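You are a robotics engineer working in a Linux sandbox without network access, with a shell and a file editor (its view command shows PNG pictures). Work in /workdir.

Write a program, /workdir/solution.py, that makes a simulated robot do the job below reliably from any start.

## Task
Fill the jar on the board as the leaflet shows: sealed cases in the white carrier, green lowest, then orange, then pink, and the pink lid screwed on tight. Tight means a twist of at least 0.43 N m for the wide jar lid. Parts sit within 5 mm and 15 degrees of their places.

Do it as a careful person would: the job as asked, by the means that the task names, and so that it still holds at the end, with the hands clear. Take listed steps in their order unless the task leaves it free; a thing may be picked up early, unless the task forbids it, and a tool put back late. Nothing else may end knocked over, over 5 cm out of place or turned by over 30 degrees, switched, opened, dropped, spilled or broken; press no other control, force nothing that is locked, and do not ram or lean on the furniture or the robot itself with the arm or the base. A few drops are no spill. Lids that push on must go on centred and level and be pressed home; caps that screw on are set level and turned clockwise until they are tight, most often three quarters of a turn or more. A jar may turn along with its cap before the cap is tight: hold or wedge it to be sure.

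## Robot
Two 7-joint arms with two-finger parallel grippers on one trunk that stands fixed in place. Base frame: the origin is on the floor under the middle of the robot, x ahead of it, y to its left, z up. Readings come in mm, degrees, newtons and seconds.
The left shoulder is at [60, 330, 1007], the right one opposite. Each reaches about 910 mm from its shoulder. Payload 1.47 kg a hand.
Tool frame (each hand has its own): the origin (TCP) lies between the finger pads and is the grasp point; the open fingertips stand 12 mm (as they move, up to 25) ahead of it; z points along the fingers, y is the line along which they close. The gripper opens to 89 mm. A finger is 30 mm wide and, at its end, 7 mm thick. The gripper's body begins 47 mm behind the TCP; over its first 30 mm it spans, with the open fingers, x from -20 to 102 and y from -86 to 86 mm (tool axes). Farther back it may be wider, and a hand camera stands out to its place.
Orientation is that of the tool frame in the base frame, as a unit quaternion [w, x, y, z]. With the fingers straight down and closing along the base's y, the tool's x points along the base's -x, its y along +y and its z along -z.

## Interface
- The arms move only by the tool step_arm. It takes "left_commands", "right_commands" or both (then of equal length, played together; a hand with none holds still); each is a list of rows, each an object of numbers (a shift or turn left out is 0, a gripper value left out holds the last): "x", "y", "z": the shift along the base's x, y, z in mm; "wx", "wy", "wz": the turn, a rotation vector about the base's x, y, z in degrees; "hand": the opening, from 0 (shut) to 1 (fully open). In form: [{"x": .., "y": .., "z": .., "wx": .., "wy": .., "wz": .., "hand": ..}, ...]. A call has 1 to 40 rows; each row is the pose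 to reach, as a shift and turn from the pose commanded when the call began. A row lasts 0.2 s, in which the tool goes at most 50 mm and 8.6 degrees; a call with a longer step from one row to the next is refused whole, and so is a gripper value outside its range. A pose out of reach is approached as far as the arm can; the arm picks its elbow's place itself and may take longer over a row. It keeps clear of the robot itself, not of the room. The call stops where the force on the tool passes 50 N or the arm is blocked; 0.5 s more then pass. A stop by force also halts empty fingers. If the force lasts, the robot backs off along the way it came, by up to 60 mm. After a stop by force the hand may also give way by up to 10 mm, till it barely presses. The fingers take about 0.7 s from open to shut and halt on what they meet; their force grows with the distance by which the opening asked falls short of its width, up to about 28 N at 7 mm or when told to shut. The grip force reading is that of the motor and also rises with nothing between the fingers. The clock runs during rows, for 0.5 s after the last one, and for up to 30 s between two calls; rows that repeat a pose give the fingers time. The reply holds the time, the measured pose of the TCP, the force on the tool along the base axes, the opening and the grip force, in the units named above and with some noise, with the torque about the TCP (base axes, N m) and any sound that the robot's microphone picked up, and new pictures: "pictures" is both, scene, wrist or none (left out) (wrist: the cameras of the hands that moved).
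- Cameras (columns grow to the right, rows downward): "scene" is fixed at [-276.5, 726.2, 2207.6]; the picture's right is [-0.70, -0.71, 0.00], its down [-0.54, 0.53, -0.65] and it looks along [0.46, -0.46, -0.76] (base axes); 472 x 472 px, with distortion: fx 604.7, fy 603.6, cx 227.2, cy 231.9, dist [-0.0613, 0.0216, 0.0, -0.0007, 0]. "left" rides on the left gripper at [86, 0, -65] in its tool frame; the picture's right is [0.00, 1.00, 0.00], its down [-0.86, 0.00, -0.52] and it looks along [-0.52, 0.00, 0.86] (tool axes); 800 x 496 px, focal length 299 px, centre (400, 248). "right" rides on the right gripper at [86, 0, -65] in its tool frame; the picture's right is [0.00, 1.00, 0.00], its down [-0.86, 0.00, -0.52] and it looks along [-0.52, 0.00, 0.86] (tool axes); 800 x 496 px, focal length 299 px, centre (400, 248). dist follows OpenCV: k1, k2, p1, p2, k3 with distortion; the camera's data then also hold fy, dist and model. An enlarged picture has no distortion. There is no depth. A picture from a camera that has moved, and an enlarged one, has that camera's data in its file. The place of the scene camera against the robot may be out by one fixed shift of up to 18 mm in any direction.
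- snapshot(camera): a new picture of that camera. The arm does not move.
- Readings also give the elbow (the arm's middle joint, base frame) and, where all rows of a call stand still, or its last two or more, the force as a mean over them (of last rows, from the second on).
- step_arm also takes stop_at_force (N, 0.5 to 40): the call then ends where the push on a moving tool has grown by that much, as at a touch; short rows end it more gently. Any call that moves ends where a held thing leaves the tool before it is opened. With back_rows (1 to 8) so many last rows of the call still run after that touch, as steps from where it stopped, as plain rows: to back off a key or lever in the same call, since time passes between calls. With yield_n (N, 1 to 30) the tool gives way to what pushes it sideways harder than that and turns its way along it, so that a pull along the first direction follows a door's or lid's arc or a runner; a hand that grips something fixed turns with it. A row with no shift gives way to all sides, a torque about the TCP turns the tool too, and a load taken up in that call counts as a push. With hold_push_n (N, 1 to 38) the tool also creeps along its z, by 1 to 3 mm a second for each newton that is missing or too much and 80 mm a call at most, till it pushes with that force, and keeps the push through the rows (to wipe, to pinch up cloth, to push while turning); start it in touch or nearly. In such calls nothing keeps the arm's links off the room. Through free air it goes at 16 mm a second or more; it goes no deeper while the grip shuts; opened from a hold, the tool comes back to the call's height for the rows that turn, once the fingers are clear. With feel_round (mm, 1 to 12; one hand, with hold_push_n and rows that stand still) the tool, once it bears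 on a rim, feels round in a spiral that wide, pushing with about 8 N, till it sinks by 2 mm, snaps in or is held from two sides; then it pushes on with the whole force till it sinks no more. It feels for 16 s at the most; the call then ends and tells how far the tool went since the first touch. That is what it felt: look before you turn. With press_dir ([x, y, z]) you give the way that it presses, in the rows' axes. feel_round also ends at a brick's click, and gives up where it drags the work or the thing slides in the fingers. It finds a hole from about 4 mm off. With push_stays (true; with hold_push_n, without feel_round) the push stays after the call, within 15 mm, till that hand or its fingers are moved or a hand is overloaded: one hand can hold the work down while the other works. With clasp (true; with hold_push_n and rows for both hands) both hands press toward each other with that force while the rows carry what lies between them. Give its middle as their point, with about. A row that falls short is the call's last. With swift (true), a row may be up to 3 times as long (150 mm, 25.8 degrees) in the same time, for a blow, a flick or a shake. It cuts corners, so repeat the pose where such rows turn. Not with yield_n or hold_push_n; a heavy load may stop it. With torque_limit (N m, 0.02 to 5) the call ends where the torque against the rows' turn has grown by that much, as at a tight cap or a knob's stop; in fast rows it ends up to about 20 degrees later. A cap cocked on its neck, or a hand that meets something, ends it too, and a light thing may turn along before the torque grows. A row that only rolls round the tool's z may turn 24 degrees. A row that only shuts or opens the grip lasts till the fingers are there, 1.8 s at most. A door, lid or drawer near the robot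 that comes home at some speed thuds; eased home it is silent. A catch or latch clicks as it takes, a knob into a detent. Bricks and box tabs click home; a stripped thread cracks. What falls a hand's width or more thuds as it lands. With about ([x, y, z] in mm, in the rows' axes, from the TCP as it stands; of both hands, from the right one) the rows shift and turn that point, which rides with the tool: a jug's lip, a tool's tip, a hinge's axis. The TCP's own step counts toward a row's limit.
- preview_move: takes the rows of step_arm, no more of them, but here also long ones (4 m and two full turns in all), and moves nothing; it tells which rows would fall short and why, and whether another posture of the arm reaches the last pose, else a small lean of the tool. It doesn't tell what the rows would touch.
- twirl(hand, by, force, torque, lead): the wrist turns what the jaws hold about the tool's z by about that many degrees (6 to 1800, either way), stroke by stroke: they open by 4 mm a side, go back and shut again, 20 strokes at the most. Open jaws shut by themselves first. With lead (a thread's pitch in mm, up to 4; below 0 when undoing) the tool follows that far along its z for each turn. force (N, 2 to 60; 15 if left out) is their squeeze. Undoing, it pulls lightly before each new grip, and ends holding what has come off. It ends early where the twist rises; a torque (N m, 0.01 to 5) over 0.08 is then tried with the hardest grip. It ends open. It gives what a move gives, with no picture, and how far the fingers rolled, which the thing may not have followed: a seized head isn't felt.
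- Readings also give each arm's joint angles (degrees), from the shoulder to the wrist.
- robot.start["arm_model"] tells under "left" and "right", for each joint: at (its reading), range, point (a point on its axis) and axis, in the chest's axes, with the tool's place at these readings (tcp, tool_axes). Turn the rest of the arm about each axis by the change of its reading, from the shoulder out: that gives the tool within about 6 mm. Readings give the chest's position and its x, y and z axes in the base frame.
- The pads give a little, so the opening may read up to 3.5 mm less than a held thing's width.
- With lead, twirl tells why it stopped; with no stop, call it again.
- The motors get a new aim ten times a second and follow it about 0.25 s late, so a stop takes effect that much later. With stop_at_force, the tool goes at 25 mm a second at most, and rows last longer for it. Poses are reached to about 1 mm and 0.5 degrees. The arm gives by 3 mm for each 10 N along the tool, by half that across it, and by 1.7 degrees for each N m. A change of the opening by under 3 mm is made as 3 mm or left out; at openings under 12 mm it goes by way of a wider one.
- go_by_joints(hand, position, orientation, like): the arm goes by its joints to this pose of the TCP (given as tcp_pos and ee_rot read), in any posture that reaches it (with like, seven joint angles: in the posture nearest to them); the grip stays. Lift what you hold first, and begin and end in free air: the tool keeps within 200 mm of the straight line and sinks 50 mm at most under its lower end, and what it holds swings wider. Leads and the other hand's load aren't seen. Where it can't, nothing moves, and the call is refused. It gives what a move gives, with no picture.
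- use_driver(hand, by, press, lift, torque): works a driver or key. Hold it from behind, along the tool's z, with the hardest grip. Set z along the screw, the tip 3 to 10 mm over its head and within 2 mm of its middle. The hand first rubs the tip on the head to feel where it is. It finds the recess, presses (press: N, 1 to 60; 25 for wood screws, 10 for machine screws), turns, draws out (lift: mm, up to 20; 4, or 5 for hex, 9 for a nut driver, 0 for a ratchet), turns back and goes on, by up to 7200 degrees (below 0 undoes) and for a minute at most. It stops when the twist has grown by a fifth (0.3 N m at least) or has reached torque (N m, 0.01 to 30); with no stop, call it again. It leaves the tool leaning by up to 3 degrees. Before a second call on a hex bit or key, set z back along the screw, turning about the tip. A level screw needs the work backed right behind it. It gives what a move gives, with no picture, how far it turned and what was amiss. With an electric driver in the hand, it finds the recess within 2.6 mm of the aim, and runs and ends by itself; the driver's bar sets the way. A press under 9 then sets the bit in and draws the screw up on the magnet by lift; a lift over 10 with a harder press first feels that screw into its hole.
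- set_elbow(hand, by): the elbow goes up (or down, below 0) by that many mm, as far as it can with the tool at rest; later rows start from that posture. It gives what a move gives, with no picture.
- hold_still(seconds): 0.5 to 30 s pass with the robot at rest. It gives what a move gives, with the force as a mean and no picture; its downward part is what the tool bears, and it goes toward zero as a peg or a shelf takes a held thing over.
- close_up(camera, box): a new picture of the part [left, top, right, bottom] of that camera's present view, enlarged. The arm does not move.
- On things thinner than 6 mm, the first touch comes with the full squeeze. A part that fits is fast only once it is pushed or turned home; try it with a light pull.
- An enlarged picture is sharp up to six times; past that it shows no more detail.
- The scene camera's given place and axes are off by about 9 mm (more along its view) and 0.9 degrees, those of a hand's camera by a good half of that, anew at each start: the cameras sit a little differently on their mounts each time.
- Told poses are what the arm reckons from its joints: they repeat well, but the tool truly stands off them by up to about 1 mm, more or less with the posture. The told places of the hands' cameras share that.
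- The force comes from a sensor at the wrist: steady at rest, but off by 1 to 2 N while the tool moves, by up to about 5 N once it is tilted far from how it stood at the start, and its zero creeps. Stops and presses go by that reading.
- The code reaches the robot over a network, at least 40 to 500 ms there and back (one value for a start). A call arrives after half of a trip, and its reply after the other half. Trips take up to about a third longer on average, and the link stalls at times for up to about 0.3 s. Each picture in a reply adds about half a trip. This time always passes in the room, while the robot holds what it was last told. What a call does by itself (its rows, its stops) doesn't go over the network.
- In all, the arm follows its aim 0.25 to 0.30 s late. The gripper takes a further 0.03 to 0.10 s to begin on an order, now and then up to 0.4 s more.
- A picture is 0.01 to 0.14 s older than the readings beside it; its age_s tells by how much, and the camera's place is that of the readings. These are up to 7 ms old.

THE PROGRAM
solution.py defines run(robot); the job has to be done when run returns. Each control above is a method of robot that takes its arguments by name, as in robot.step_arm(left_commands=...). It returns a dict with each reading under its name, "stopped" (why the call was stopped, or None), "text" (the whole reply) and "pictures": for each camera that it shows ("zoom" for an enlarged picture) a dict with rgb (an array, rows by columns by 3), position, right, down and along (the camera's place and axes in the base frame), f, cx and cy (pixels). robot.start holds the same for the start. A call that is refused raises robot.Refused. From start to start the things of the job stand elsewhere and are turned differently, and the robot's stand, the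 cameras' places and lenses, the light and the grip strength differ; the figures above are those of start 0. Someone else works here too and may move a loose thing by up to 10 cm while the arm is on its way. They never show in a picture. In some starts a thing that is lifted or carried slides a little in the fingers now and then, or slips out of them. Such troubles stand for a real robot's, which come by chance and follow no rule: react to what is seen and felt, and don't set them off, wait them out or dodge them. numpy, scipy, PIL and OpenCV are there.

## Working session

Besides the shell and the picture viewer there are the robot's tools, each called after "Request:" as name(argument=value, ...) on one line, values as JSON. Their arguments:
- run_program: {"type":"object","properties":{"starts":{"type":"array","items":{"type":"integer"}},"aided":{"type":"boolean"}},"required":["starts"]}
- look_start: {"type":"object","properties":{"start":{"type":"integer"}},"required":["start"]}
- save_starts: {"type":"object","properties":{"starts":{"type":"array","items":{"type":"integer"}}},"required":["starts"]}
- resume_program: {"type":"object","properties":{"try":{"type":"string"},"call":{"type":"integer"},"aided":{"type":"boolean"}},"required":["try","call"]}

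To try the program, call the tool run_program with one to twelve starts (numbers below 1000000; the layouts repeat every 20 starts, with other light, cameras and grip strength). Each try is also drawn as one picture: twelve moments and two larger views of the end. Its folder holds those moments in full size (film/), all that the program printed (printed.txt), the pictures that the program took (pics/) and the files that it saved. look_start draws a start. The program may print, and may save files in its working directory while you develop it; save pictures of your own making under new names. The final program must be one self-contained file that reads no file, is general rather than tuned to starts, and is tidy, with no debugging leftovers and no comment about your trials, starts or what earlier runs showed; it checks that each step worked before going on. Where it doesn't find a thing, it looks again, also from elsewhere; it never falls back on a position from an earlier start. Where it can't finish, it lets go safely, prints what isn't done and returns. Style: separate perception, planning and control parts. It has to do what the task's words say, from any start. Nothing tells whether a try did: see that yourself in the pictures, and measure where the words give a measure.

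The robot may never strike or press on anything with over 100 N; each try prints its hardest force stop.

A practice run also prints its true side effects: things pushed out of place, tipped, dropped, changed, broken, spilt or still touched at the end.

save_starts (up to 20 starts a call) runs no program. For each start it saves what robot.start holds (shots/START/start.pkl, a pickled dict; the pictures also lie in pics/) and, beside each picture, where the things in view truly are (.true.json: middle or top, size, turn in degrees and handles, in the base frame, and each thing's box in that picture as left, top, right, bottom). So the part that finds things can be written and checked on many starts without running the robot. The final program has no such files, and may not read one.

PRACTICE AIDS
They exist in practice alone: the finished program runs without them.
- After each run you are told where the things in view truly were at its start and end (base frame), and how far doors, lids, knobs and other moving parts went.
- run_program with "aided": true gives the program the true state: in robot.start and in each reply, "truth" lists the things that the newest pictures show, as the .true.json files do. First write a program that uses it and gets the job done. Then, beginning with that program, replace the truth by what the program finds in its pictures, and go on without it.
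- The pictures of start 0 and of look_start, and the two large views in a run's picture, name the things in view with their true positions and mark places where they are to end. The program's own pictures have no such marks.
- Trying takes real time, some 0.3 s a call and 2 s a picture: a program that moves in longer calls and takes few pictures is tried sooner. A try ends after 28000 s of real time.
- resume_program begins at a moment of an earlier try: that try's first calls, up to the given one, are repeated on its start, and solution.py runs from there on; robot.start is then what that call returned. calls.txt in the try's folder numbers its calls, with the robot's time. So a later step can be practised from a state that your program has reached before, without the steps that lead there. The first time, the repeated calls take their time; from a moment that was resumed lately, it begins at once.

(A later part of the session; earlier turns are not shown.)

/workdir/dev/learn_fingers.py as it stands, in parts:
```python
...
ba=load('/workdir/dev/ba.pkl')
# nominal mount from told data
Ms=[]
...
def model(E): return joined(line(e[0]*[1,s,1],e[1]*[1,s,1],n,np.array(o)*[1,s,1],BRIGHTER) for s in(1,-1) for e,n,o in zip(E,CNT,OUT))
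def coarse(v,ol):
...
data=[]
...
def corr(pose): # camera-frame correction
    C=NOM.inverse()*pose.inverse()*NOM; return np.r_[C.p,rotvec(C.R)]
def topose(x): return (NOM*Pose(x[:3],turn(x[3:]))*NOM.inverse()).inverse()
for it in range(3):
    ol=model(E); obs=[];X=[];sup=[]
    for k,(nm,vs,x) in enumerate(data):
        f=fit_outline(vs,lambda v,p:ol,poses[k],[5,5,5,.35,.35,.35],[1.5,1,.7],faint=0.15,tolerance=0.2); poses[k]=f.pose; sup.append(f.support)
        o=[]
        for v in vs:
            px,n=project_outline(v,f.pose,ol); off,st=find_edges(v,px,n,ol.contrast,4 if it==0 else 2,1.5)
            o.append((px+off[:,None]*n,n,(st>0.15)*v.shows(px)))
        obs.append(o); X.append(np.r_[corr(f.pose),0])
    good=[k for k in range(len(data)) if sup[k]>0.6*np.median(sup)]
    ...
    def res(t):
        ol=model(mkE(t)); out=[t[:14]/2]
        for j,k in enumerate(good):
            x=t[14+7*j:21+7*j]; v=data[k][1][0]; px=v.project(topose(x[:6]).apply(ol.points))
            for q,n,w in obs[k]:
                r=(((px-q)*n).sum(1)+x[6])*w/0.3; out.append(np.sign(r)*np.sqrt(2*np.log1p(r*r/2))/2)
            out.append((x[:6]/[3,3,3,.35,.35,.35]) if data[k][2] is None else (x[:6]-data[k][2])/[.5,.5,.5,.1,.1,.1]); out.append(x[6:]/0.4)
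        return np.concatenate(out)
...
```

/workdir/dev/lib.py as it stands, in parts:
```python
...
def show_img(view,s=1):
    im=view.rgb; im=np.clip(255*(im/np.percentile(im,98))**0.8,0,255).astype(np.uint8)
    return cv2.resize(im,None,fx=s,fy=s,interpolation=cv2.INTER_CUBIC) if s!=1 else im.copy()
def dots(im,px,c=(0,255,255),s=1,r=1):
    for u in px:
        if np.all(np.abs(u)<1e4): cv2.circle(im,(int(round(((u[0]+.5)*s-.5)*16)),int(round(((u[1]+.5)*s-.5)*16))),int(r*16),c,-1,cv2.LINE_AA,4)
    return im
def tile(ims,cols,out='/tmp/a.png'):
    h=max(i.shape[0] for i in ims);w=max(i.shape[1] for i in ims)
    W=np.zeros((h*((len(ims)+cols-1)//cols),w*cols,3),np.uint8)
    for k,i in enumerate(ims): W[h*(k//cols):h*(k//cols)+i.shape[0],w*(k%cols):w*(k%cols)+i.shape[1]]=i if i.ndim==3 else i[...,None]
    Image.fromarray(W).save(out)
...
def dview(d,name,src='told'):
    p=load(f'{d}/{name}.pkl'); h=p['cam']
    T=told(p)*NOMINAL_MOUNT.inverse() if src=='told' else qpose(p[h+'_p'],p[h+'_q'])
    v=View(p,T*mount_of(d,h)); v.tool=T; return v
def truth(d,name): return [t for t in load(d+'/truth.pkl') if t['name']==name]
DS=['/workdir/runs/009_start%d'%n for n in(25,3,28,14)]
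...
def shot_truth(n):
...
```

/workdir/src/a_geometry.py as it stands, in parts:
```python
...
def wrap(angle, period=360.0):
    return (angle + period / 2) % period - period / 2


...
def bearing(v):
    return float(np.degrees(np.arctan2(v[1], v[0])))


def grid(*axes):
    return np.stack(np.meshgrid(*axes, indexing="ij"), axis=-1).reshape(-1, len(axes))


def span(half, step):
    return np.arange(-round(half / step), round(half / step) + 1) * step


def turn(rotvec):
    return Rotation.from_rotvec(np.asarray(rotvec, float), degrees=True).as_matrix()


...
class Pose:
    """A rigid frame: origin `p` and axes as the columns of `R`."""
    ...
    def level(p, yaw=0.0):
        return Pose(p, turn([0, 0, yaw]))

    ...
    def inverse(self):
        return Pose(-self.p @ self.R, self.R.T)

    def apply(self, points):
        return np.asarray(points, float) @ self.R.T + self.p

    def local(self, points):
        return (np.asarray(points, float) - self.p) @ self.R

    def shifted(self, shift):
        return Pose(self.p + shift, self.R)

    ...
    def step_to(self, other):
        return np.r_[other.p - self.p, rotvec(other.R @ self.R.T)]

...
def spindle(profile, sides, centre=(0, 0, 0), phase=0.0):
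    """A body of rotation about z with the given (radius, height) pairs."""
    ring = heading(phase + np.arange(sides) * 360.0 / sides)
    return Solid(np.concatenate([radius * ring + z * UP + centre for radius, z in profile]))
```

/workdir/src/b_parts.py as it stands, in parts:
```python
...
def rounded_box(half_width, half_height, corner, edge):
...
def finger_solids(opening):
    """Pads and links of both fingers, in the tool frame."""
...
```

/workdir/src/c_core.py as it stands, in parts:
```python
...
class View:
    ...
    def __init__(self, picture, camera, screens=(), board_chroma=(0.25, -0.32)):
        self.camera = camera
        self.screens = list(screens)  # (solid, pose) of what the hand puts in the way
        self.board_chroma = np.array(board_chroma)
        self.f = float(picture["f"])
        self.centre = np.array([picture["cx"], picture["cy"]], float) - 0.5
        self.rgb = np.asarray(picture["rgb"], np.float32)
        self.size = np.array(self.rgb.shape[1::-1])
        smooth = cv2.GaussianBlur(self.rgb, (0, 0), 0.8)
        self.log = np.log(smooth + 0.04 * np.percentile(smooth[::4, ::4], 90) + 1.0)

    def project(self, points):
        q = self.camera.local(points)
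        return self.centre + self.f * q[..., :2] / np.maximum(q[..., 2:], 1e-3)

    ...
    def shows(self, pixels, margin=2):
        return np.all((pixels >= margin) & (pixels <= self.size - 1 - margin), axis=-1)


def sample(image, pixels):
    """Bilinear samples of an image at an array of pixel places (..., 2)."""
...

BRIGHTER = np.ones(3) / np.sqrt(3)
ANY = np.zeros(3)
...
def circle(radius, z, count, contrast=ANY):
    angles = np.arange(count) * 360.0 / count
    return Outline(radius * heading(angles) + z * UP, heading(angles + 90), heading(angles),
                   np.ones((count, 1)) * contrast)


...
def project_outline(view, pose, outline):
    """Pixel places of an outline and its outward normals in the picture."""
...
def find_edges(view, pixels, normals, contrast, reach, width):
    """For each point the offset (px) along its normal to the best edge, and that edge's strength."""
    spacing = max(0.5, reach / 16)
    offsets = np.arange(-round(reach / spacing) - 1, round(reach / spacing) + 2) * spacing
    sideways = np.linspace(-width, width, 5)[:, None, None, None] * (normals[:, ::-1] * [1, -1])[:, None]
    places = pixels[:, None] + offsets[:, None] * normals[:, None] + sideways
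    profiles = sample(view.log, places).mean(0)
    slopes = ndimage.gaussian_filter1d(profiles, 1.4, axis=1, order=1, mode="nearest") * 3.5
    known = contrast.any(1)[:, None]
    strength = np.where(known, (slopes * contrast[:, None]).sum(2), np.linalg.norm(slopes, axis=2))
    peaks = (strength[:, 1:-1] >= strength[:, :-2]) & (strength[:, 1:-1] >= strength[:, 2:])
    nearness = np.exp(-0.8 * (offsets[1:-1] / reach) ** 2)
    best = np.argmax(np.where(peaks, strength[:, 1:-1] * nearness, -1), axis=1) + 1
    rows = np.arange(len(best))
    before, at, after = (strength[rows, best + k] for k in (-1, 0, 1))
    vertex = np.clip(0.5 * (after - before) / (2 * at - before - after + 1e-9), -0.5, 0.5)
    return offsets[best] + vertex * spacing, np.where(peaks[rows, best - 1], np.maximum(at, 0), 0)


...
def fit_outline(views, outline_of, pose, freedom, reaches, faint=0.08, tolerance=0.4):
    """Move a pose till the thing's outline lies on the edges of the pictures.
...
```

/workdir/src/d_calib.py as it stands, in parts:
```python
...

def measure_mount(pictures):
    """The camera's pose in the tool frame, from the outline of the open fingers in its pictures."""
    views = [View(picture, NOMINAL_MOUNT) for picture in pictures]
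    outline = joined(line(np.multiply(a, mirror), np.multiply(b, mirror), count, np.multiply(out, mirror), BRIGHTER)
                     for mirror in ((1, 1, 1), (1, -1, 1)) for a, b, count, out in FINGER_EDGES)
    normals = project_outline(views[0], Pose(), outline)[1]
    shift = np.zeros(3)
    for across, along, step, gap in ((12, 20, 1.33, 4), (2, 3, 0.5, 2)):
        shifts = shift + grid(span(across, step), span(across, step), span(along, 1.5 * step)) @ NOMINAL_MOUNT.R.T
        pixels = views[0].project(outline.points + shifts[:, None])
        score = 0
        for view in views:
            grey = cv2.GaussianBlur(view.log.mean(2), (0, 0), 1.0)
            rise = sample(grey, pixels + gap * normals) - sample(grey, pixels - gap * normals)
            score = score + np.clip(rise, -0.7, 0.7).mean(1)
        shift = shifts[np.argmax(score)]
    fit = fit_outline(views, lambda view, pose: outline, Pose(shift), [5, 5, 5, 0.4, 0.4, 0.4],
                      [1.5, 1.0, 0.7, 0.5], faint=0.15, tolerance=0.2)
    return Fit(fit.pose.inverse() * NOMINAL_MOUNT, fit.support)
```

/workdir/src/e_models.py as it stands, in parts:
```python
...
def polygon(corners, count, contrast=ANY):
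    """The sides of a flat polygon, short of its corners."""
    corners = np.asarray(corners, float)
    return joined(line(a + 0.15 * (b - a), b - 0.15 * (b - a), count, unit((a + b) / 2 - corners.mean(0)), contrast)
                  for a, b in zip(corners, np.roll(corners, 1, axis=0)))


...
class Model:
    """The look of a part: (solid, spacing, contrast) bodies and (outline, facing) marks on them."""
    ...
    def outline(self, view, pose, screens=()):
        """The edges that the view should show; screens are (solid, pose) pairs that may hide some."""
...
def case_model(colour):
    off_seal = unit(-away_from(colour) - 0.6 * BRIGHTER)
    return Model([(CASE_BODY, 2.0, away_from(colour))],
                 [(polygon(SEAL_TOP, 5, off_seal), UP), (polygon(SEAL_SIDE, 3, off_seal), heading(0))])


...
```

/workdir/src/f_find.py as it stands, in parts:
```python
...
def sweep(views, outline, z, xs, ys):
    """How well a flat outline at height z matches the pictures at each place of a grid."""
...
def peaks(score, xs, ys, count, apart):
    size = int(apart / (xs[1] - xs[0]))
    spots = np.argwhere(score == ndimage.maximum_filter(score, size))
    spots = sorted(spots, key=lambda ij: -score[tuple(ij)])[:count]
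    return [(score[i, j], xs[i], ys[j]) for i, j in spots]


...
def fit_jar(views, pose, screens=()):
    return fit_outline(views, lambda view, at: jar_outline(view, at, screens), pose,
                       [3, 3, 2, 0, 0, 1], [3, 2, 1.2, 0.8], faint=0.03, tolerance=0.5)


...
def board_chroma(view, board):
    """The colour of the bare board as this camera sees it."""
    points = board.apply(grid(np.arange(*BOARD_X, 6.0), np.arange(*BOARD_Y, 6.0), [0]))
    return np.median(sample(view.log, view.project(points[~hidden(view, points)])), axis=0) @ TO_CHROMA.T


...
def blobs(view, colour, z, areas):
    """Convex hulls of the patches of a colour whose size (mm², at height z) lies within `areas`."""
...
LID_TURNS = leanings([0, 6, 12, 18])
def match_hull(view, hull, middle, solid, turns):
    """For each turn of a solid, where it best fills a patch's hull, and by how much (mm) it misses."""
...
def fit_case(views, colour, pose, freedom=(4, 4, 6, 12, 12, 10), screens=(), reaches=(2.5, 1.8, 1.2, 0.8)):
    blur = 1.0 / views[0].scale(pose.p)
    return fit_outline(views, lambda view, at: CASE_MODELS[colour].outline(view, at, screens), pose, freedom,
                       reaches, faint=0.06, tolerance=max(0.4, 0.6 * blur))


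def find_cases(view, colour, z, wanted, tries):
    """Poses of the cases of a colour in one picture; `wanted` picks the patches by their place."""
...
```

```bash
cd /workdir; cat >> src/f_find.py <<'E'


def edge_score(view, outline, pose, reach=1.0):
    """Share of an outline that has an edge of the picture close by."""
    pixels, normals = project_outline(view, pose, outline)
    scale = view.scale(pose.p)
    strength = find_edges(view, pixels, normals, outline.contrast, max(reach * scale, 1.0), max(scale, 1.0))[1]
    return float(np.mean(view.shows(pixels) * strength / (strength + 0.04))) if len(outline) else 0.0


def fit_carrier(views, pose, freedom=(4, 4, 3, 0, 0, 5), screens=(), reaches=(2.5, 1.5, 1.0, 0.8)):
    blur = 1.0 / views[0].scale(pose.p)
    return fit_outline(views, lambda view, at: CARRIER_MODEL.outline(view, at, screens), pose, freedom,
                       reaches, faint=0.025, tolerance=max(0.4, 0.7 * blur))


def find_carrier(views, z, xs, ys, wanted):
    """The upright carrier, by its disc and then its pins and post."""
    disc = circle(50.5, 0, 48, OFF_WHITE)
    disc_model = Model(CARRIER_MODEL.bodies[:1])
    fits = [Fit(Pose(), 0.0)]
    spots = [(x, y) for _, x, y in peaks(sweep(views, disc, z + 3, xs, ys), xs, ys, 8, 40) if wanted([x, y, z])]
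    for x, y in spots[:3]:
        place = fit_outline(views, disc_model.outline, Pose([x, y, z]), [4, 4, 4, 0, 0, 0], [4, 3, 2],
                            faint=0.04, tolerance=1.0).pose.p
        pose = max((Pose.level(place, yaw) for yaw in range(0, 120, 3)),
                   key=lambda at: sum(edge_score(view, CARRIER_MODEL.outline(view, at), at) for view in views))
        fits.append(fit_carrier(views, pose))
    return max(fits, key=lambda fit: fit.support)


def fit_lid(views, pose, freedom=(4, 4, 6, 8, 8, 0), reaches=(3, 2, 1.2, 0.8)):
    blur = 1.0 / views[0].scale(pose.p)
    return fit_outline(views, LID_MODEL.outline, pose, freedom, reaches, faint=0.04, tolerance=max(0.4, 0.7 * blur))


def find_lid(view, z, wanted):
    """The lid, lying on or near the height z."""
    fits = [Fit(Pose(), 0.0)]
    for hull, middle in blobs(view, "lid", z + LID_SKIRT, (5000, 18000)):
        if wanted(middle):
            places, miss = match_hull(view, hull, middle - LID_SKIRT * UP, LID_CAP, LID_TURNS)
            best = np.argmin(miss)
            for pose in (Pose(places[best], LID_TURNS[best]), Pose(middle - LID_SKIRT * UP)):
                fits.append(fit_lid([view], pose, (10, 10, 8, 6, 6, 0), (8, 5, 3, 2, 1.2, 0.8)))
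    return max(fits, key=lambda fit: fit.support)
E
cat > /tmp/t.py <<'E'
exec(open('/workdir/dev/lib.py').read())
def prep(v,B):
    v.screens=[(s,v.tool) for s in finger_solids(88.8)]; return v
for n in (25,3,28,14,11,35):
    d=f'/workdir/runs/009_start{n}'; T=shot_truth(n); J=[t for t in T if t['name']=='wide jar'][0]['centre']; B=Pose([*J[:2],761])
    get=lambda nm:[t for t in T if t['name']==nm]
    near=lambda p:(lambda q:-260<q[0]<105 and abs(q[1])<340)(B.local(p))
    ch={}
    for sv in('s0','s1'):
        if not os.path.exists(f'{d}/left_{sv}.pkl'): continue
        vs=[prep(dview(d,f'{h}_{sv}'),B) for h in('left','right')]
        for v,h in zip(vs,('left','right')): v.board_chroma=board_chroma(v,B); ch[h]=v.board_chroma
        t=time.time(); f=find_carrier(vs,761,np.arange(-260,100,3.)+J[0],np.arange(-340,340,3.)+J[1],lambda p:np.linalg.norm(B.local(p))>80); C=get('case carrier')[0]
        print(n,sv,'carrier',f.pose.p-[*C['centre'][:2],761],'%.1f'%wrap(f.pose.yaw-C['yaw'],120),'%.2f'%f.support,'%.1fs'%(time.time()-t))
        L=get('wide jar lid')[0]
        for v in vs:
            t=time.time(); f=find_lid(v,761,near); print('   lid',f.pose.apply([0,0,21])-L['centre'],'tilt %.1f'%f.pose.tilt,L['tilt'],'%.2f'%f.support,'%.1fs'%(time.time()-t))
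        for v in vs:
            t=time.time(); out=[]
            for c in LAYERS:
                for f in find_cases(v,c,770,near,2):
                    tt=min(get('sealed case'),key=lambda t:np.linalg.norm(t['centre']-f.pose.p)); e=f.pose.p-tt['centre']
                    out.append('%s%.0f/%.0f y%.0f t%.0f/%d s%.2f'%(c[0],np.hypot(*e[:2]),e[2],wrap(bearing(f.pose.R[:,0])-tt['yaw']+90),f.pose.tilt,tt['tilt'],f.support))
            print('   ',len(out),'|'.join(out),'%.1fs'%(time.time()-t))
    if n in(11,35): continue
    for k in range(2):
        v=prep(dview(d,f'car{k}'),B); t=time.time(); f=find_carrier([v],761,np.arange(-40,40,2.)+C['centre'][0],np.arange(-40,40,2.)+C['centre'][1],lambda p:True)
        print('  close carrier',f.pose.p-[*C['centre'][:2],761],'%.1f'%wrap(f.pose.yaw-C['yaw'],120),'%.2f'%f.support,'%.1fs'%(time.time()-t))
        v=prep(dview(d,f'lid{k}'),B); v.board_chroma=ch['right']; t=time.time(); f=find_lid(v,761,near); print('  close lid',f.pose.apply([0,0,21])-L['centre'],'tilt %.1f'%f.pose.tilt,L['tilt'],'%.2f'%f.support,'%.1fs'%(time.time()-t))
    for k in range(3):
        v=prep(dview(d,f'jar{k}'),B); f=fit_jar([v],B.shifted([1,-1,1])); print('  close jar',B.step_to(f.pose),'%.2f'%f.support)
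    for h in('left','right'):
      for k in range(3):
        if not os.path.exists(f'{d}/{h}_case{k}.pkl'): continue
        v=prep(dview(d,f'{h}_case{k}'),B); v.board_chroma=ch[h]; t=time.time()
        for c in LAYERS:
            for f in find_cases(v,c,770,lambda p:np.hypot(*(p-v.tool.p)[:2])<20,4):
                tt=min(get('sealed case'),key=lambda t:np.linalg.norm(t['centre']-f.pose.p)); e=f.pose.p-tt['centre']
                print('  close',c,e,'y%.1f t%.1f/%d s%.2f'%(wrap(bearing(f.pose.R[:,0])-tt['yaw']+90),f.pose.tilt,tt['tilt'],f.support),'%.1fs'%(time.time()-t))
E
python /tmp/t.py
```

```text
25 s0 carrier [-0.02 -0.28  0.18] -2.5 0.61 3.2s
   lid [-2.85  5.4   5.44] tilt 10.6 10 0.88 0.1s
   lid [-2.74  0.57  6.83] tilt 10.4 10 0.90 0.1s
    8 g30/-42 y0 t23/0 s0.63|g20/-36 y-1 t13/0 s0.63|o16/-37 y6 t28/0 s0.63|o0/-4 y-1 t10/0 s0.59|o4/6 y2 t9/0 s0.60|p10/-19 y3 t9/0 s0.71|p4/-13 y-2 t10/0 s0.74|p7/-9 y1 t2/0 s0.75 2.1s
    8 g20/-15 y1 t173/0 s0.69|g11/-17 y1 t7/0 s0.56|o1/-1 y1 t7/0 s0.57|o2/1 y2 t13/0 s0.63|o2/15 y1 t19/0 s0.59|p34/-27 y-5 t4/0 s0.73|p6/-8 y-1 t4/0 s0.68|p5/-17 y6 t18/0 s0.72 1.9s
25 s1 carrier [-0.16 -0.55  0.74] -2.4 0.63 3.1s
   lid [-419.  226. -760.] tilt 0.0 10 0.00 0.0s
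   lid [-1.32  1.83  3.71] tilt 10.9 10 0.90 0.1s
    7 g17/-25 y1 t19/0 s0.62|g10/-20 y-1 t12/0 s0.62|o1/-5 y3 t11/0 s0.64|o1/-5 y1 t1/0 s0.68|p6/-14 y4 t9/0 s0.70|p1/-3 y1 t2/0 s0.72|p8/-8 y-2 t4/0 s0.76 1.7s
    8 g9/-7 y0 t6/0 s0.63|g9/-19 y1 t2/0 s0.67|o4/-6 y-4 t6/0 s0.63|o5/-7 y3 t6/0 s0.64|o1/-0 y1 t10/0 s0.68|p31/-27 y89 t5/0 s0.69|p8/-12 y3 t4/0 s0.73|p1/-5 y0 t4/0 s0.76 1.8s
  close carrier [ 0.19 -0.48  0.18] 0.2 0.62 1.6s
  close lid [-0.29  0.17 -0.32] tilt 10.1 10 0.84 0.1s
  close carrier [ 0.16 -0.23  0.65] -0.1 0.56 1.6s
  close lid [ 0.19  0.26 -0.  ] tilt 10.7 10 0.82 0.1s
  close jar [-0.1  -0.58 -0.33 -0.    0.   -0.05] 0.65
  close jar [ 0.12 -0.54 -0.68 -0.   -0.   -0.05] 0.68
  close jar [ 0.07 -0.18 -0.52  0.   -0.    0.1 ] 0.67
  close green [ 1.04  0.53 -1.42] y-0.1 t1.9/0 s0.79 0.5s
  close green [ 0.88  0.14 -1.53] y0.3 t0.5/0 s0.83 0.4s
  close orange [ 0.41  0.07 -0.57] y-0.5 t0.3/0 s0.84 0.4s
  close green [ 0.45 -0.78 -1.48] y0.2 t1.0/0 s0.79 0.5s
  close orange [ 0.4  -0.41 -0.99] y-0.3 t0.7/0 s0.90 0.4s
  close pink [ 0.18 -0.22 -0.41] y0.5 t0.1/0 s0.87 0.4s
3 s0 carrier [ 0.52 -0.18 -1.31] -4.1 0.52 3.2s
   lid [-6.6   5.49  6.76] tilt 9.9 9 0.89 0.1s
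   lid [-2.36  0.57 10.27] tilt 11.3 9 0.85 0.1s
    9 g28/-40 y16 t32/0 s0.66|g19/-36 y1 t19/0 s0.64|g3/1 y0 t17/20 s0.60|o7/-9 y2 t2/0 s0.63|o3/-4 y3 t25/0 s0.66|o5/-7 y-2 t18/0 s0.62|p9/-11 y1 t1/0 s0.74|p14/-21 y-2 t25/22 s0.74|p1/-6 y5 t23/27 s0.73 2.2s
    9 g43/-37 y0 t3/0 s0.71|g24/-22 y3 t7/0 s0.76|g2/-2 y-1 t22/20 s0.61|o6/-8 y-4 t22/0 s0.60|o2/-2 y-1 t10/0 s0.67|o1/-2 y2 t10/0 s0.56|p22/-31 y-0 t11/0 s0.72|p17/-13 y13 t24/22 s0.76|p12/-14 y10 t25/27 s0.71 2.2s
3 s1 carrier [-0.62  0.01  0.3 ] -2.0 0.54 3.2s
   lid [-455.  231. -759.] tilt 0.0 9 0.00 0.0s
   lid [0.56 1.58 3.67] tilt 10.3 9 0.87 0.1s
    9 g13/-28 y-6 t28/0 s0.65|g5/-22 y2 t14/0 s0.74|g5/8 y11 t30/20 s0.60|o3/-1 y3 t2/0 s0.63|o1/1 y-2 t12/0 s0.70|o3/6 y-4 t18/0 s0.68|p3/-1 y-2 t3/0 s0.79|p7/-13 y-4 t24/22 s0.74|p2/-4 y5 t25/27 s0.73 2.3s
    9 g24/-24 y-2 t4/0 s0.72|g13/-14 y2 t5/0 s0.73|g2/5 y-2 t4/20 s0.66|o2/-8 y2 t7/0 s0.70|o4/-5 y-6 t11/0 s0.64|o1/-6 y-3 t6/0 s0.69|p8/-16 y-4 t15/0 s0.69|p28/20 y40 t45/22 s0.64|p8/-11 y7 t27/27 s0.75 2.4s
  close carrier [-0.26  0.42  0.42] -0.2 0.64 1.7s
  close lid [ 0.23  0.04 -0.18] tilt 9.2 9 0.82 0.1s
  close carrier [ 0.46 -0.2   0.27] 0.0 0.62 1.6s
  close lid [ 0.13 -0.13  0.24] tilt 9.8 9 0.83 0.1s
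  close jar [-0.01 -0.22  0.08 -0.   -0.   -0.06] 0.62
  close jar [-0.33 -0.25 -0.52 -0.    0.    0.02] 0.64
  close jar [ 0.15  0.67 -0.53  0.   -0.    0.08] 0.66
  close pink [ 0.05 -0.64  0.59] y-3.2 t23.1/22 s0.81 0.5s
  close pink [-1.2  -0.04  3.04] y6.0 t26.3/27 s0.83 0.4s
  close green [ 1.26  0.22 -2.83] y0.4 t1.2/0 s0.70 0.3s
  close green [ 1.62 -0.17 -0.78] y2.3 t22.9/20 s0.90 0.4s
  close orange [-0.14 -0.07 -0.11] y-0.1 t0.2/0 s0.91 0.4s
  close orange [ 0.33 -0.26 -0.4 ] y0.8 t0.5/0 s0.89 0.4s
28 s0 carrier [ 1.26 -1.59 -3.86] 1.0 0.56 3.1s
   lid [1.33 4.95 4.77] tilt 1.2 0 0.84 0.1s
   lid [-0.33 -1.26  8.96] tilt 4.6 0 0.79 0.1s
    9 g7/-17 y1 t15/0 s0.70|g10/-12 y4 t10/0 s0.70|g1/-13 y2 t21/24 s0.72|o24/-47 y-3 t28/0 s0.56|o3/-4 y-2 t14/0 s0.69|o7/-7 y2 t3/0 s0.66|p57/-79 y-173 t168/22 s0.57|p20/-30 y-1 t5/0 s0.69|p7/-7 y-1 t2/0 s0.78 2.2s
    9 g25/-35 y-6 t8/0 s0.68|g2/-26 y-0 t10/0 s0.68|g12/-22 y2 t24/24 s0.65|o15/-21 y-2 t166/0 s0.60|o9/-18 y-5 t20/0 s0.53|o4/-3 y1 t17/0 s0.62|p49/-48 y6 t158/22 s0.68|p27/-28 y-1 t5/0 s0.69|p3/-2 y1 t6/0 s0.76 2.4s
28 s1 carrier [ 0.54 -1.71 -2.75] 0.1 0.61 3.5s
   lid [1.75 3.85 2.64] tilt 1.2 0 0.85 0.1s
   lid [ 0.59 -0.75  4.21] tilt 2.3 0 0.82 0.1s
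    8 g3/-10 y-1 t3/0 s0.71|g11/-14 y-4 t5/0 s0.73|g1/-6 y2 t25/24 s0.73|o7/-12 y3 t17/0 s0.69|o4/-5 y-1 t13/0 s0.72|o5/3 y0 t6/0 s0.66|p12/-16 y4 t157/22 s0.75|p13/-19 y0 t6/0 s0.67 2.0s
    9 g16/-23 y-5 t7/0 s0.66|g4/-18 y-0 t5/0 s0.72|g10/-16 y90 t152/24 s0.71|o6/-10 y3 t12/0 s0.69|o8/-17 y94 t157/0 s0.56|o3/-1 y0 t10/0 s0.65|p10/-14 y5 t22/22 s0.69|p16/-17 y-1 t3/0 s0.71|p5/-6 y2 t3/0 s0.70 2.2s
  close carrier [ 0.12 -0.44 -0.13] -0.2 0.64 1.1s
  close lid [-0.55 -1.28 -1.13] tilt 0.6 0 0.77 0.1s
  close carrier [ 0.43 -1.53 -0.61] 0.8 0.56 1.6s
  close lid [-0.43 -0.32 -0.99] tilt 0.3 0 0.81 0.1s
  close jar [ 0.38 -1.89 -0.74 -0.   -0.    0.3 ] 0.61
  close jar [-0.14 -1.1  -1.78 -0.    0.    0.32] 0.63
  close jar [ 0.91 -0.99 -1.48  0.   -0.    0.28] 0.65
  close green [0.11 0.54 0.62] y1.2 t23.8/24 s0.74 0.5s
  close pink [0.11 1.49 0.21] y4.9 t21.6/22 s0.81 0.4s
  close green [-0.41  0.32 -0.21] y-0.1 t0.3/0 s0.86 0.4s
  close green [-0.31  0.19 -2.74] y-0.1 t0.6/0 s0.84 0.3s
  close orange [-0.28  0.25 -1.26] y0.5 t0.4/0 s0.88 0.5s
  close pink [-0.24  0.01 -0.25] y0.4 t0.2/0 s0.88 0.6s
14 s0 carrier [ 0.25 -1.97 -1.26] 0.6 0.55 3.3s
   lid [-2.86  1.98  6.04] tilt 1.4 0 0.85 0.1s
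   lid [-3.44 -3.78  2.93] tilt 0.9 0 0.73 0.1s
    9 g9/-24 y-1 t16/0 s0.69|g10/-10 y2 t8/0 s0.70|g6/-22 y6 t18/25 s0.71|o17/-32 y-6 t31/0 s0.51|o3/5 y2 t25/22 s0.58|o3/-12 y-1 t13/0 s0.75|p89/-119 y58 t27/23 s0.49|p13/-27 y-2 t6/0 s0.75|p5/-7 y-1 t2/0 s0.83 2.4s
    8 g18/-23 y1 t7/0 s0.68|g3/-12 y0 t5/0 s0.73|o23/-24 y-24 t34/0 s0.49|o5/12 y-3 t13/22 s0.55|o3/-2 y3 t12/0 s0.76|p37/-37 y5 t157/23 s0.75|p13/-17 y-1 t177/0 s0.77|p5/-23 y0 t13/0 s0.75 2.1s
14 s1 carrier [-0.12 -1.49  0.14] 0.8 0.58 3.2s
   lid [-1.4   0.37  3.34] tilt 1.1 0 0.83 0.1s
   lid [-2.77 -2.2   3.03] tilt 2.3 0 0.83 0.1s
    8 g3/-15 y-2 t5/0 s0.70|g19/-14 y3 t6/0 s0.70|g8/-22 y6 t21/25 s0.77|o10/-21 y-12 t31/0 s0.57|o0/-2 y-1 t12/0 s0.76|p15/-21 y-176 t156/23 s0.77|p7/-16 y4 t10/0 s0.68|p6/-5 y-2 t2/0 s0.82 2.3s
    8 g10/-17 y-1 t1/0 s0.70|g9/-11 y1 t14/0 s0.66|o13/-19 y65 t96/0 s0.54|o4/7 y9 t27/22 s0.61|o2/-6 y1 t8/0 s0.77|p14/-19 y3 t24/23 s0.74|p10/-14 y-2 t3/0 s0.72|p3/-2 y0 t4/0 s0.83 2.0s
  close carrier [ 0.43 -0.04 -0.38] -0.3 0.57 1.7s
  close lid [-1.7  -1.08 -0.72] tilt 0.6 0 0.78 0.1s
  close carrier [-1.49 -1.71 -0.91] 2.1 0.60 1.6s
  close lid [-1.13  0.54 -0.41] tilt 0.9 0 0.79 0.1s
  close jar [-1.49 -1.65 -0.13 -0.    0.   -0.29] 0.59
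  close jar [-0.57  0.75 -0.29  0.   -0.   -0.33] 0.60
  close jar [ 0.86 -1.26 -0.25 -0.   -0.   -0.11] 0.65
  close pink [ 1.33  0.19 -1.82] y2.6 t22.1/23 s0.72 0.4s
  close green [ 1.24 -0.06 -1.92] y-0.1 t0.8/0 s0.82 0.4s
  close orange [ 1.69 -0.28  1.51] y3.1 t21.0/22 s0.80 0.3s
  close green [ 0.11 -0.15 -0.96] y0.3 t0.8/0 s0.83 0.3s
  close pink [-1.33 -1.23 -0.23] y-0.1 t0.3/0 s0.86 0.4s
11 s0 carrier [-5.53  0.98  4.06] 3.1 0.54 3.4s
   lid [-6.58  1.31  2.89] tilt 1.4 0 0.85 0.1s
   lid [-6.44  3.82  2.64] tilt 1.8 0 0.77 0.1s
    9 g16/-15 y13 t18/0 s0.52|g14/-15 y-1 t10/0 s0.61|g5/-4 y90 t174/0 s0.75|o44/-50 y-26 t104/0 s0.65|o3/-0 y-9 t20/0 s0.68|o10/6 y-3 t2/0 s0.65|p50/-39 y1 t5/0 s0.74|p102/-90 y-36 t24/0 s0.54|p8/-15 y-1 t27/29 s0.73 2.3s
    6 g52/-35 y-87 t174/0 s0.74|g38/-28 y179 t174/0 s0.75|g13/-25 y-4 t6/0 s0.69|o8/-9 y-1 t4/0 s0.79|o7/3 y1 t6/0 s0.60|p18/-20 y2 t24/29 s0.71 1.8s
35 s0 carrier [ 0.24 -1.87 -0.31] 5.3 0.54 3.8s
   lid [-5.27  4.06  4.86] tilt 1.3 0 0.83 0.1s
   lid [-5.44  0.24  7.32] tilt 2.2 0 0.75 0.1s
    8 g83/-81 y-160 t84/0 s0.55|g18/-17 y3 t6/0 s0.69|g15/-31 y2 t16/0 s0.63|o21/-23 y18 t155/0 s0.52|o16/-15 y4 t6/0 s0.82|o18/14 y-3 t10/23 s0.49|p109/-97 y1 t38/24 s0.83|p21/-38 y-5 t46/0 s0.66 2.0s
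    8 g131/-89 y-34 t158/0 s0.61|g31/-46 y-105 t36/0 s0.53|g42/-46 y2 t20/0 s0.54|o11/6 y-4 t16/0 s0.96|o26/-29 y5 t36/0 s0.63|o16/22 y-6 t6/23 s0.55|p33/-30 y-4 t3/0 s0.67|p40/-38 y2 t1/0 s0.73 1.8s
```

```bash
cd /workdir; python - <<'E'
s=open('src/c_core.py').read()
s=s.replace("""        smooth = cv2.GaussianBlur(self.rgb, (0, 0), 0.8)
        self.log = np.log(smooth + 0.04 * np.percentile(smooth[::4, ::4], 90) + 1.0)
""","""        self.smooth = cv2.GaussianBlur(self.rgb, (0, 0), 0.8) + np.float32(0.04 * np.percentile(self.rgb[::4, ::4], 90) + 1)
        self.log = np.log(self.smooth)
""")
s=s.replace("""    offsets = np.arange(-round(reach / spacing) - 1, round(reach / spacing) + 2) * spacing
""","""    offsets = span(reach + 6 * spacing, spacing)
""")
s=s.replace("""    profiles = sample(view.log, places).mean(0)
    slopes = ndimage.gaussian_filter1d(profiles, 1.4, axis=1, order=1, mode="nearest") * 3.5
""","""    profiles = sample(view.smooth, places).mean(0) ** GAM
    slopes = ndimage.gaussian_filter1d(profiles, 1.4, axis=1, order=1, mode="nearest") * 3.5 / GAM
    slopes = (slopes / ndimage.gaussian_filter1d(profiles, NORM / spacing, axis=1, mode="nearest"))[:, 5:-5]
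    offsets = offsets[5:-5]
""")
s=s.replace("BRIGHTER = ","GAM, NORM = 1.0, 4.0\nBRIGHTER = ")
open('src/c_core.py','w').write(s)
E
cat > /tmp/t.py <<'E'
exec(open('/workdir/dev/lib.py').read())
D=[];S=[]
for d in DS:
  for h in('left','right'):
    for nm in [f'case{k}' for k in range(3)]+['s1','ba0']:
        if not os.path.exists(f'{d}/{h}_{nm}.pkl'): continue
        v=dview(d,f'{h}_{nm}')
        ts=[min(truth(d,'sealed case'),key=lambda t:np.linalg.norm(np.subtract(t['centre'],v.tool.p)[:2]))] if nm[0]=='c' else [t for t in truth(d,'sealed case') if np.linalg.norm(t['centre']-v.camera.p)<380 and v.shows(v.project(t['centre']),30) and v.project(t['centre'])[1]<270]
        for t in ts:
            if t['tilt']>0: continue
            P=Pose.level(t['centre'],t['yaw']-90); ch=np.median(sample(v.log,v.project(P.apply(grid([-8,-4,0],[-8,0,8],[9])))),0)@TO_CHROMA.T-v.board_chroma
            c=min(LAYERS,key=lambda c:np.linalg.norm(ch-CHROMA[c])); (D if nm[0]=='c' else S).append([v,P,c])
for GAM,NORM in ((1,0.3),(1,3),(1,6),(1,12),(1.5,6),(2.2,6)):
    for X in(D,S):
        R=[]
        for v,P,c in X:
            f=fit_case([v],c,P,(4,4,6,12,12,10) if X is D else (10,10,10,12,12,10)); R.append([LAYERS.index(c),f.pose.p[2]-P.p[2],f.pose.tilt,f.support])
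        R=np.array(R); print(GAM,NORM,len(R),'z by colour',np.array([R[R[:,0]==k,1].mean() for k in range(3)]),'zstd %.2f tilt %.2f sup %.2f'%(R[:,1].std(),R[:,2].mean(),R[:,3].mean()))
E
python /tmp/t.py
```

```text
1 0.3 16 z by colour [-1.1  -0.99 -0.41] zstd 0.70 tilt 0.42 sup 0.85
1 0.3 53 z by colour [-3.4  -4.24 -3.59] zstd 3.30 tilt 5.23 sup 0.54
1 3 16 z by colour [-0.17 -0.22  0.26] zstd 0.61 tilt 0.43 sup 0.84
1 3 53 z by colour [-6.74 -4.98 -3.75] zstd 2.92 tilt 4.11 sup 0.65
1 6 16 z by colour [0.23 0.05 0.45] zstd 0.56 tilt 0.42 sup 0.84
1 6 53 z by colour [-6.39 -3.71 -3.52] zstd 2.41 tilt 3.52 sup 0.70
1 12 16 z by colour [0.47 0.17 0.56] zstd 0.55 tilt 0.45 sup 0.84
1 12 53 z by colour [-5.82 -3.12 -3.21] zstd 2.24 tilt 3.17 sup 0.72
1.5 6 16 z by colour [0.7  0.36 0.65] zstd 0.52 tilt 0.47 sup 0.83
1.5 6 53 z by colour [-5.04 -2.49 -2.84] zstd 2.11 tilt 2.44 sup 0.75
2.2 6 16 z by colour [1.16 0.69 0.83] zstd 0.50 tilt 0.54 sup 0.80
2.2 6 53 z by colour [-0.63  0.06 -0.89] zstd 1.80 tilt 1.94 sup 0.75
```

```bash
cd /workdir; python - <<'E'
s=open('src/c_core.py').read()
s=s.replace("GAM, NORM = 1.0, 4.0\n","").replace("** GAM","** GAMMA").replace("/ GAM\n","/ GAMMA\n").replace("NORM / spacing","6.0 / spacing")
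s=s.replace("BRIGHTER = ","GAMMA = 2.2  # a lens blurs light, not pixel values\nBRIGHTER = ")
open('src/c_core.py','w').write(s)
s=open('dev/learn_fingers.py').read()
a=s.index('# nominal mount'); b=s.index('E0=')
s=s[:a]+'NOM=NOMINAL_MOUNT\n'+s[b:]
a=s.index('E0='); b=s.index('CNT=')
s=s[:a]+'E0=np.array([[e[0],e[1]] for e in FINGER_EDGES],float)\n'+s[b:]
s=s.replace("out=[t[:14]/2]","out=[t[:14]/np.r_[[2]*9,[.01]*5]]").replace("x[:6]/[3,3,3,.35,.35,.35]","x[:6]/[3,3,5,.4,.4,.4]").replace("[5,5,5,.35,.35,.35],[1.5,1,.7],","[5,5,5,1,1,1],[1.5,1,.7],").replace("for it in range(3)","for it in range(2)")
a=s.index("ol=model(E)\nfor nm")
s=s[:a]+'''ol=model(E)
for pr in(.35,.7,1.5,4):
  R=[]
  for nm,vs,x in data[-8:]:
    p=coarse(vs[0],ol); f=fit_outline(vs[:2],lambda v,p:ol,p,[5,5,5,pr,pr,pr],[1.5,1,.7,.5],faint=0.15,tolerance=0.2)
    e=(f.pose.inverse()*topose(x)); R.append(np.r_[corr(f.pose)[3:]-x[3:],e.apply([0,0,20])-[0,0,20],e.apply([0,0,140])-[0,0,140],f.support])
  print(pr,np.mean(R,0),np.std(R,0))
'''
open('dev/learn_fingers.py','w').write(s)
E
python dev/learn_fingers.py
```

```text
support [0.88 0.91 0.93 0.94] 88
[[[8.0, 44.7, 11.3], [-11.0, 44.72, 11.3]], [[-15.0, 44.53, 6.0], [-15.0, 44.52, -22.0]], [[15.15, 51.84, 9.0], [15.15, 51.89, 1.6]], [[7.65, 58.39, -1.0], [7.65, 58.49, -17.5]], [[14.45, 48.0, 11.12], [14.45, 50.8, 11.12]]]
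mean [ 0.01  0.24 -0.53 -0.02  0.01 -0.01  0.  ] std [2.75 2.84 5.27 0.21 0.25 0.29 0.08]
support [0.89 0.93 0.94 0.95] 88
[[[8.0, 44.7, 11.3], [-11.0, 44.73, 11.3]], [[-15.0, 44.53, 6.0], [-15.0, 44.52, -22.0]], [[15.15, 51.85, 9.0], [15.15, 51.88, 1.6]], [[7.65, 58.4, -1.0], [7.65, 58.49, -17.5]], [[14.45, 48.0, 11.12], [14.45, 50.8, 11.12]]]
mean [ 0.01  0.24 -0.54 -0.02  0.01 -0.    0.  ] std [2.76 2.84 5.27 0.22 0.25 0.29 0.08]
0.35 [ 0.02 -0.07 -0.01 -0.08  0.15  0.08 -0.05  0.01  0.08  0.92] [0.15 0.2  0.16 0.32 0.15 0.68 0.58 0.2  0.68 0.02]
0.7 [ 0.02 -0.05 -0.02 -0.08  0.15  0.08 -0.04  0.04  0.08  0.92] [0.11 0.1  0.12 0.3  0.15 0.68 0.46 0.11 0.68 0.02]
1.5 [ 0.02 -0.04 -0.02 -0.08  0.15  0.08 -0.04  0.05  0.08  0.92] [0.1  0.09 0.11 0.29 0.15 0.68 0.42 0.11 0.68 0.02]
4 [ 0.02 -0.04 -0.02 -0.08  0.15  0.08 -0.04  0.05  0.08  0.92] [0.1  0.08 0.1  0.29 0.15 0.68 0.41 0.12 0.68 0.02]
```

```bash
cd /workdir; python - <<'E'
s=open('src/d_calib.py').read()
a=s.index('    ((8.0'); b=s.index(')\n\n\ndef measure')
s=s[:a]+'''    ((8.0, 44.7, 11.3), (-11.0, 44.7, 11.3), 12, (0, -1, 0.3)),
    ((-15.0, 44.53, 6.0), (-15.0, 44.52, -22.0), 16, (-0.3, -1, 0)),
    ((15.15, 51.85, 9.0), (15.15, 51.88, 1.6), 8, (0.3, 1, 0)),
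    ((7.65, 58.4, -1.0), (7.65, 58.49, -17.5), 12, (0.3, 1, 0)),
    ((14.45, 48.0, 11.12), (14.45, 50.8, 11.12), 4, (1, 0, 1)),
'''+s[b:]
s=s.replace('[5, 5, 5, 0.4, 0.4, 0.4]','[5, 5, 5, 1.2, 1.2, 1.2]')
open('src/d_calib.py','w').write(s)
E
rm -f runs/*/*_mount.pkl shots/*/*_mount.pkl
cat >> dev/lib.py <<'E'
def descend(x,score,scales,steps=(0.6,0.3,0.3,0.15)):
    score(x,True); best=score(x)
    for st in steps:
        for k in x:
            for sg in(1,-1):
                moved=False
                while True:
                    y=dict(x); y[k]+=sg*st*scales.get(k,1); s=score(y)
                    if s<=best: break
                    best,x,moved=s,y,True
                if moved: break
        score(x,True); best=score(x)
    return x
E
cat > /tmp/t.py <<'E'
exec(open('/workdir/dev/lib.py').read())
D=[]
for d in DS:
  for h in('left','right'):
    for k in range(3):
        if not os.path.exists(f'{d}/{h}_case{k}.pkl'): continue
        v=dview(d,f'{h}_case{k}'); t=min(truth(d,'sealed case'),key=lambda t:np.linalg.norm(np.subtract(t['centre'],v.tool.p)[:2]))
        if t['tilt']>0: continue
        P=Pose.level(t['centre'],t['yaw']-90); ch=np.median(sample(v.log,v.project(P.apply(grid([-8,-4,0],[-8,0,8],[9])))),0)@TO_CHROMA.T-v.board_chroma
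        c=min(LAYERS,key=lambda c:np.linalg.norm(ch-CHROMA[c])); D.append([v,P,c,P])
def score(x,pr=False):
    global CASE_BODY,SEAL_TOP,SEAL_SIDE
    CASE_BODY=rounded_box(x['w'],x['h'],x['c'],x['e']); s0,s1,sw,sz,qx,q0,q1=[x[k] for k in 's0 s1 sw sz qx q0 q1'.split()]
    SEAL_TOP=np.array([[s0,-sw,sz],[s1,-sw,sz],[s1,sw,sz],[s0,sw,sz]]); SEAL_SIDE=np.array([[qx,-sw,q0],[qx,-sw,q1],[qx,sw,q1],[qx,sw,q0]])
    Ms={c:case_model(c) for c in LAYERS}; S=[];Z=[]
    for e in D:
        v,P,c,P0=e; f=fit_outline([v],Ms[c].outline,P,[3,3,6,.01,.01,3],[1,.6,.6],tolerance=0.2); S.append(f.support); Z.append(P0.step_to(f.pose))
        if pr: e[1]=f.pose
    Z=np.array(Z)
    if pr: print({k:round(v,2) for k,v in x.items()},np.mean(S),Z.mean(0),Z.std(0))
    return np.mean(S)-0.05*Z[:,2].mean()**2
descend(dict(w=17.35,h=9.1,c=7.3,e=3,s0=5.7,s1=15.6,sw=5.1,sz=9.3,qx=17.2,q0=-6.2,q1=6.8),score,dict(w=.3,sw=.3,q0=2,c=1.5),(.4,.2,.1))
D=[]
for d in DS:
    C=truth(d,'case carrier')[0]
    for k in range(2): D.append([dview(d,f'car{k}'),Pose.level([*C['centre'][:2],761],C['yaw']),Pose.level([*C['centre'][:2],761],C['yaw'])])
def score(x,pr=False):
    g=type('o',(),x); global M
    post=spindle([(g.pr,g.fl),(g.pr,g.ph)],3,phase=60)
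    M=Model([(spindle([(g.R,0),(g.R,g.fl)],60),5,OFF_WHITE),(post,4,ANY),(spindle([(g.k0,g.ph),(g.k1,g.kz),(g.k2,g.kh)],24),2,ANY)]+[(spindle([(g.r,g.fl),(g.r,g.h-1),(g.r/2,g.h)],8,turn([0,0,a])@[g.px,s*g.py,0]),4,OFF_WHITE) for a in BAY_ANGLES for s in(1,-1)],[(polygon(post.corners[3:],5),UP)])
    S=[];Z=[]
    for e in D:
        v,P,P0=e; f=fit_outline([v],M.outline,P,[3,3,3,.01,.01,3],[1.2,.8],faint=.025,tolerance=0.3); S.append(f.support); Z.append(P0.step_to(f.pose))
        if pr: e[1]=f.pose
    Z=np.array(Z)
    if pr: print({k:round(v,2) for k,v in x.items()},np.mean(S),Z.mean(0),Z.std(0))
    return np.mean(S)-0.03*Z[:,2].mean()**2
descend(dict(R=50.5,fl=4,pr=16,ph=60,k0=7,k1=8,kz=87,k2=7,kh=89,r=1.5,h=58,px=44,py=19),score,dict(ph=3,kz=2,h=2,r=.3,fl=2),(.6,.3,.15))
ims=[]
for v,P,_ in D[::2]+D[1:4:2]:
    im=show_img(v,1.5); dots(im,v.project(P.apply(M.outline(v,P).points)),s=1.5,r=1.3); ims.append(im[30:700,330:860])
tile(ims,3)
E
time python /tmp/t.py
```

```text
{'w': 17.35, 'h': 9.1, 'c': 7.3, 'e': 3, 's0': 5.7, 's1': 15.6, 'sw': 5.1, 'sz': 9.3, 'qx': 17.2, 'q0': -6.2, 'q1': 6.8} 0.6835864923519821 [ 0.07 -0.16  0.3  -0.    0.   -0.03] [0.38 0.35 0.46 0.   0.   0.41]
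{'w': 17.35, 'h': 9.1, 'c': 7.3, 'e': 3, 's0': 6.1, 's1': 15.6, 'sw': 5.1, 'sz': 9.3, 'qx': 17.2, 'q0': -6.2, 'q1': 6.8} 0.687026076966043 [ 0.11 -0.15 -0.17 -0.    0.   -0.04] [0.43 0.38 0.54 0.   0.   0.44]
{'w': 17.35, 'h': 9.1, 'c': 7.3, 'e': 3, 's0': 5.9, 's1': 15.6, 'sw': 5.1, 'sz': 9.1, 'qx': 17.2, 'q0': -5.8, 'q1': 6.6} 0.7022307048320283 [ 0.08 -0.16  0.05 -0.    0.   -0.02] [0.38 0.35 0.43 0.   0.   0.43]
{'w': 17.35, 'h': 9.1, 'c': 7.3, 'e': 3, 's0': 5.9, 's1': 15.5, 'sw': 5.07, 'sz': 9.1, 'qx': 17.2, 'q0': -5.8, 'q1': 6.7} 0.7053136828011539 [ 0.07 -0.16  0.03 -0.    0.   -0.01] [0.37 0.34 0.44 0.   0.   0.42]
{'R': 50.5, 'fl': 4, 'pr': 16, 'ph': 60, 'k0': 7, 'k1': 8, 'kz': 87, 'k2': 7, 'kh': 89, 'r': 1.5, 'h': 58, 'px': 44, 'py': 19} 0.46606472822030504 [ 0.11 -0.45 -0.27 -0.   -0.   -0.08] [0.44 0.38 0.25 0.   0.   0.62]
{'R': 50.5, 'fl': 2.8, 'pr': 15.4, 'ph': 58.2, 'k0': 7, 'k1': 8, 'kz': 87, 'k2': 7, 'kh': 89, 'r': 1.86, 'h': 59.2, 'px': 44, 'py': 18.4} 0.6063509569328341 [ 0.2  -0.55  0.27 -0.    0.   -0.04] [0.47 0.52 0.33 0.   0.   0.27]
{'R': 50.5, 'fl': 2.8, 'pr': 15.1, 'ph': 57.3, 'k0': 6.4, 'k1': 8, 'kz': 87, 'k2': 7, 'kh': 89, 'r': 1.86, 'h': 60.4, 'px': 44.3, 'py': 18.1} 0.6944364406206361 [ 0.21 -0.56 -0.03 -0.    0.   -0.08] [0.48 0.52 0.39 0.   0.   0.18]
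{'R': 50.5, 'fl': 2.8, 'pr': 15.1, 'ph': 56.85, 'k0': 6.4, 'k1': 8, 'kz': 87, 'k2': 6.85, 'kh': 89.15, 'r': 1.86, 'h': 60.1, 'px': 44.3, 'py': 18.25} 0.7051976605504948 [ 0.21 -0.56  0.01 -0.    0.   -0.08] [0.52 0.51 0.41 0.   0.   0.23]
real	0m55.294s
user	0m54.005s
sys	0m0.784s
```

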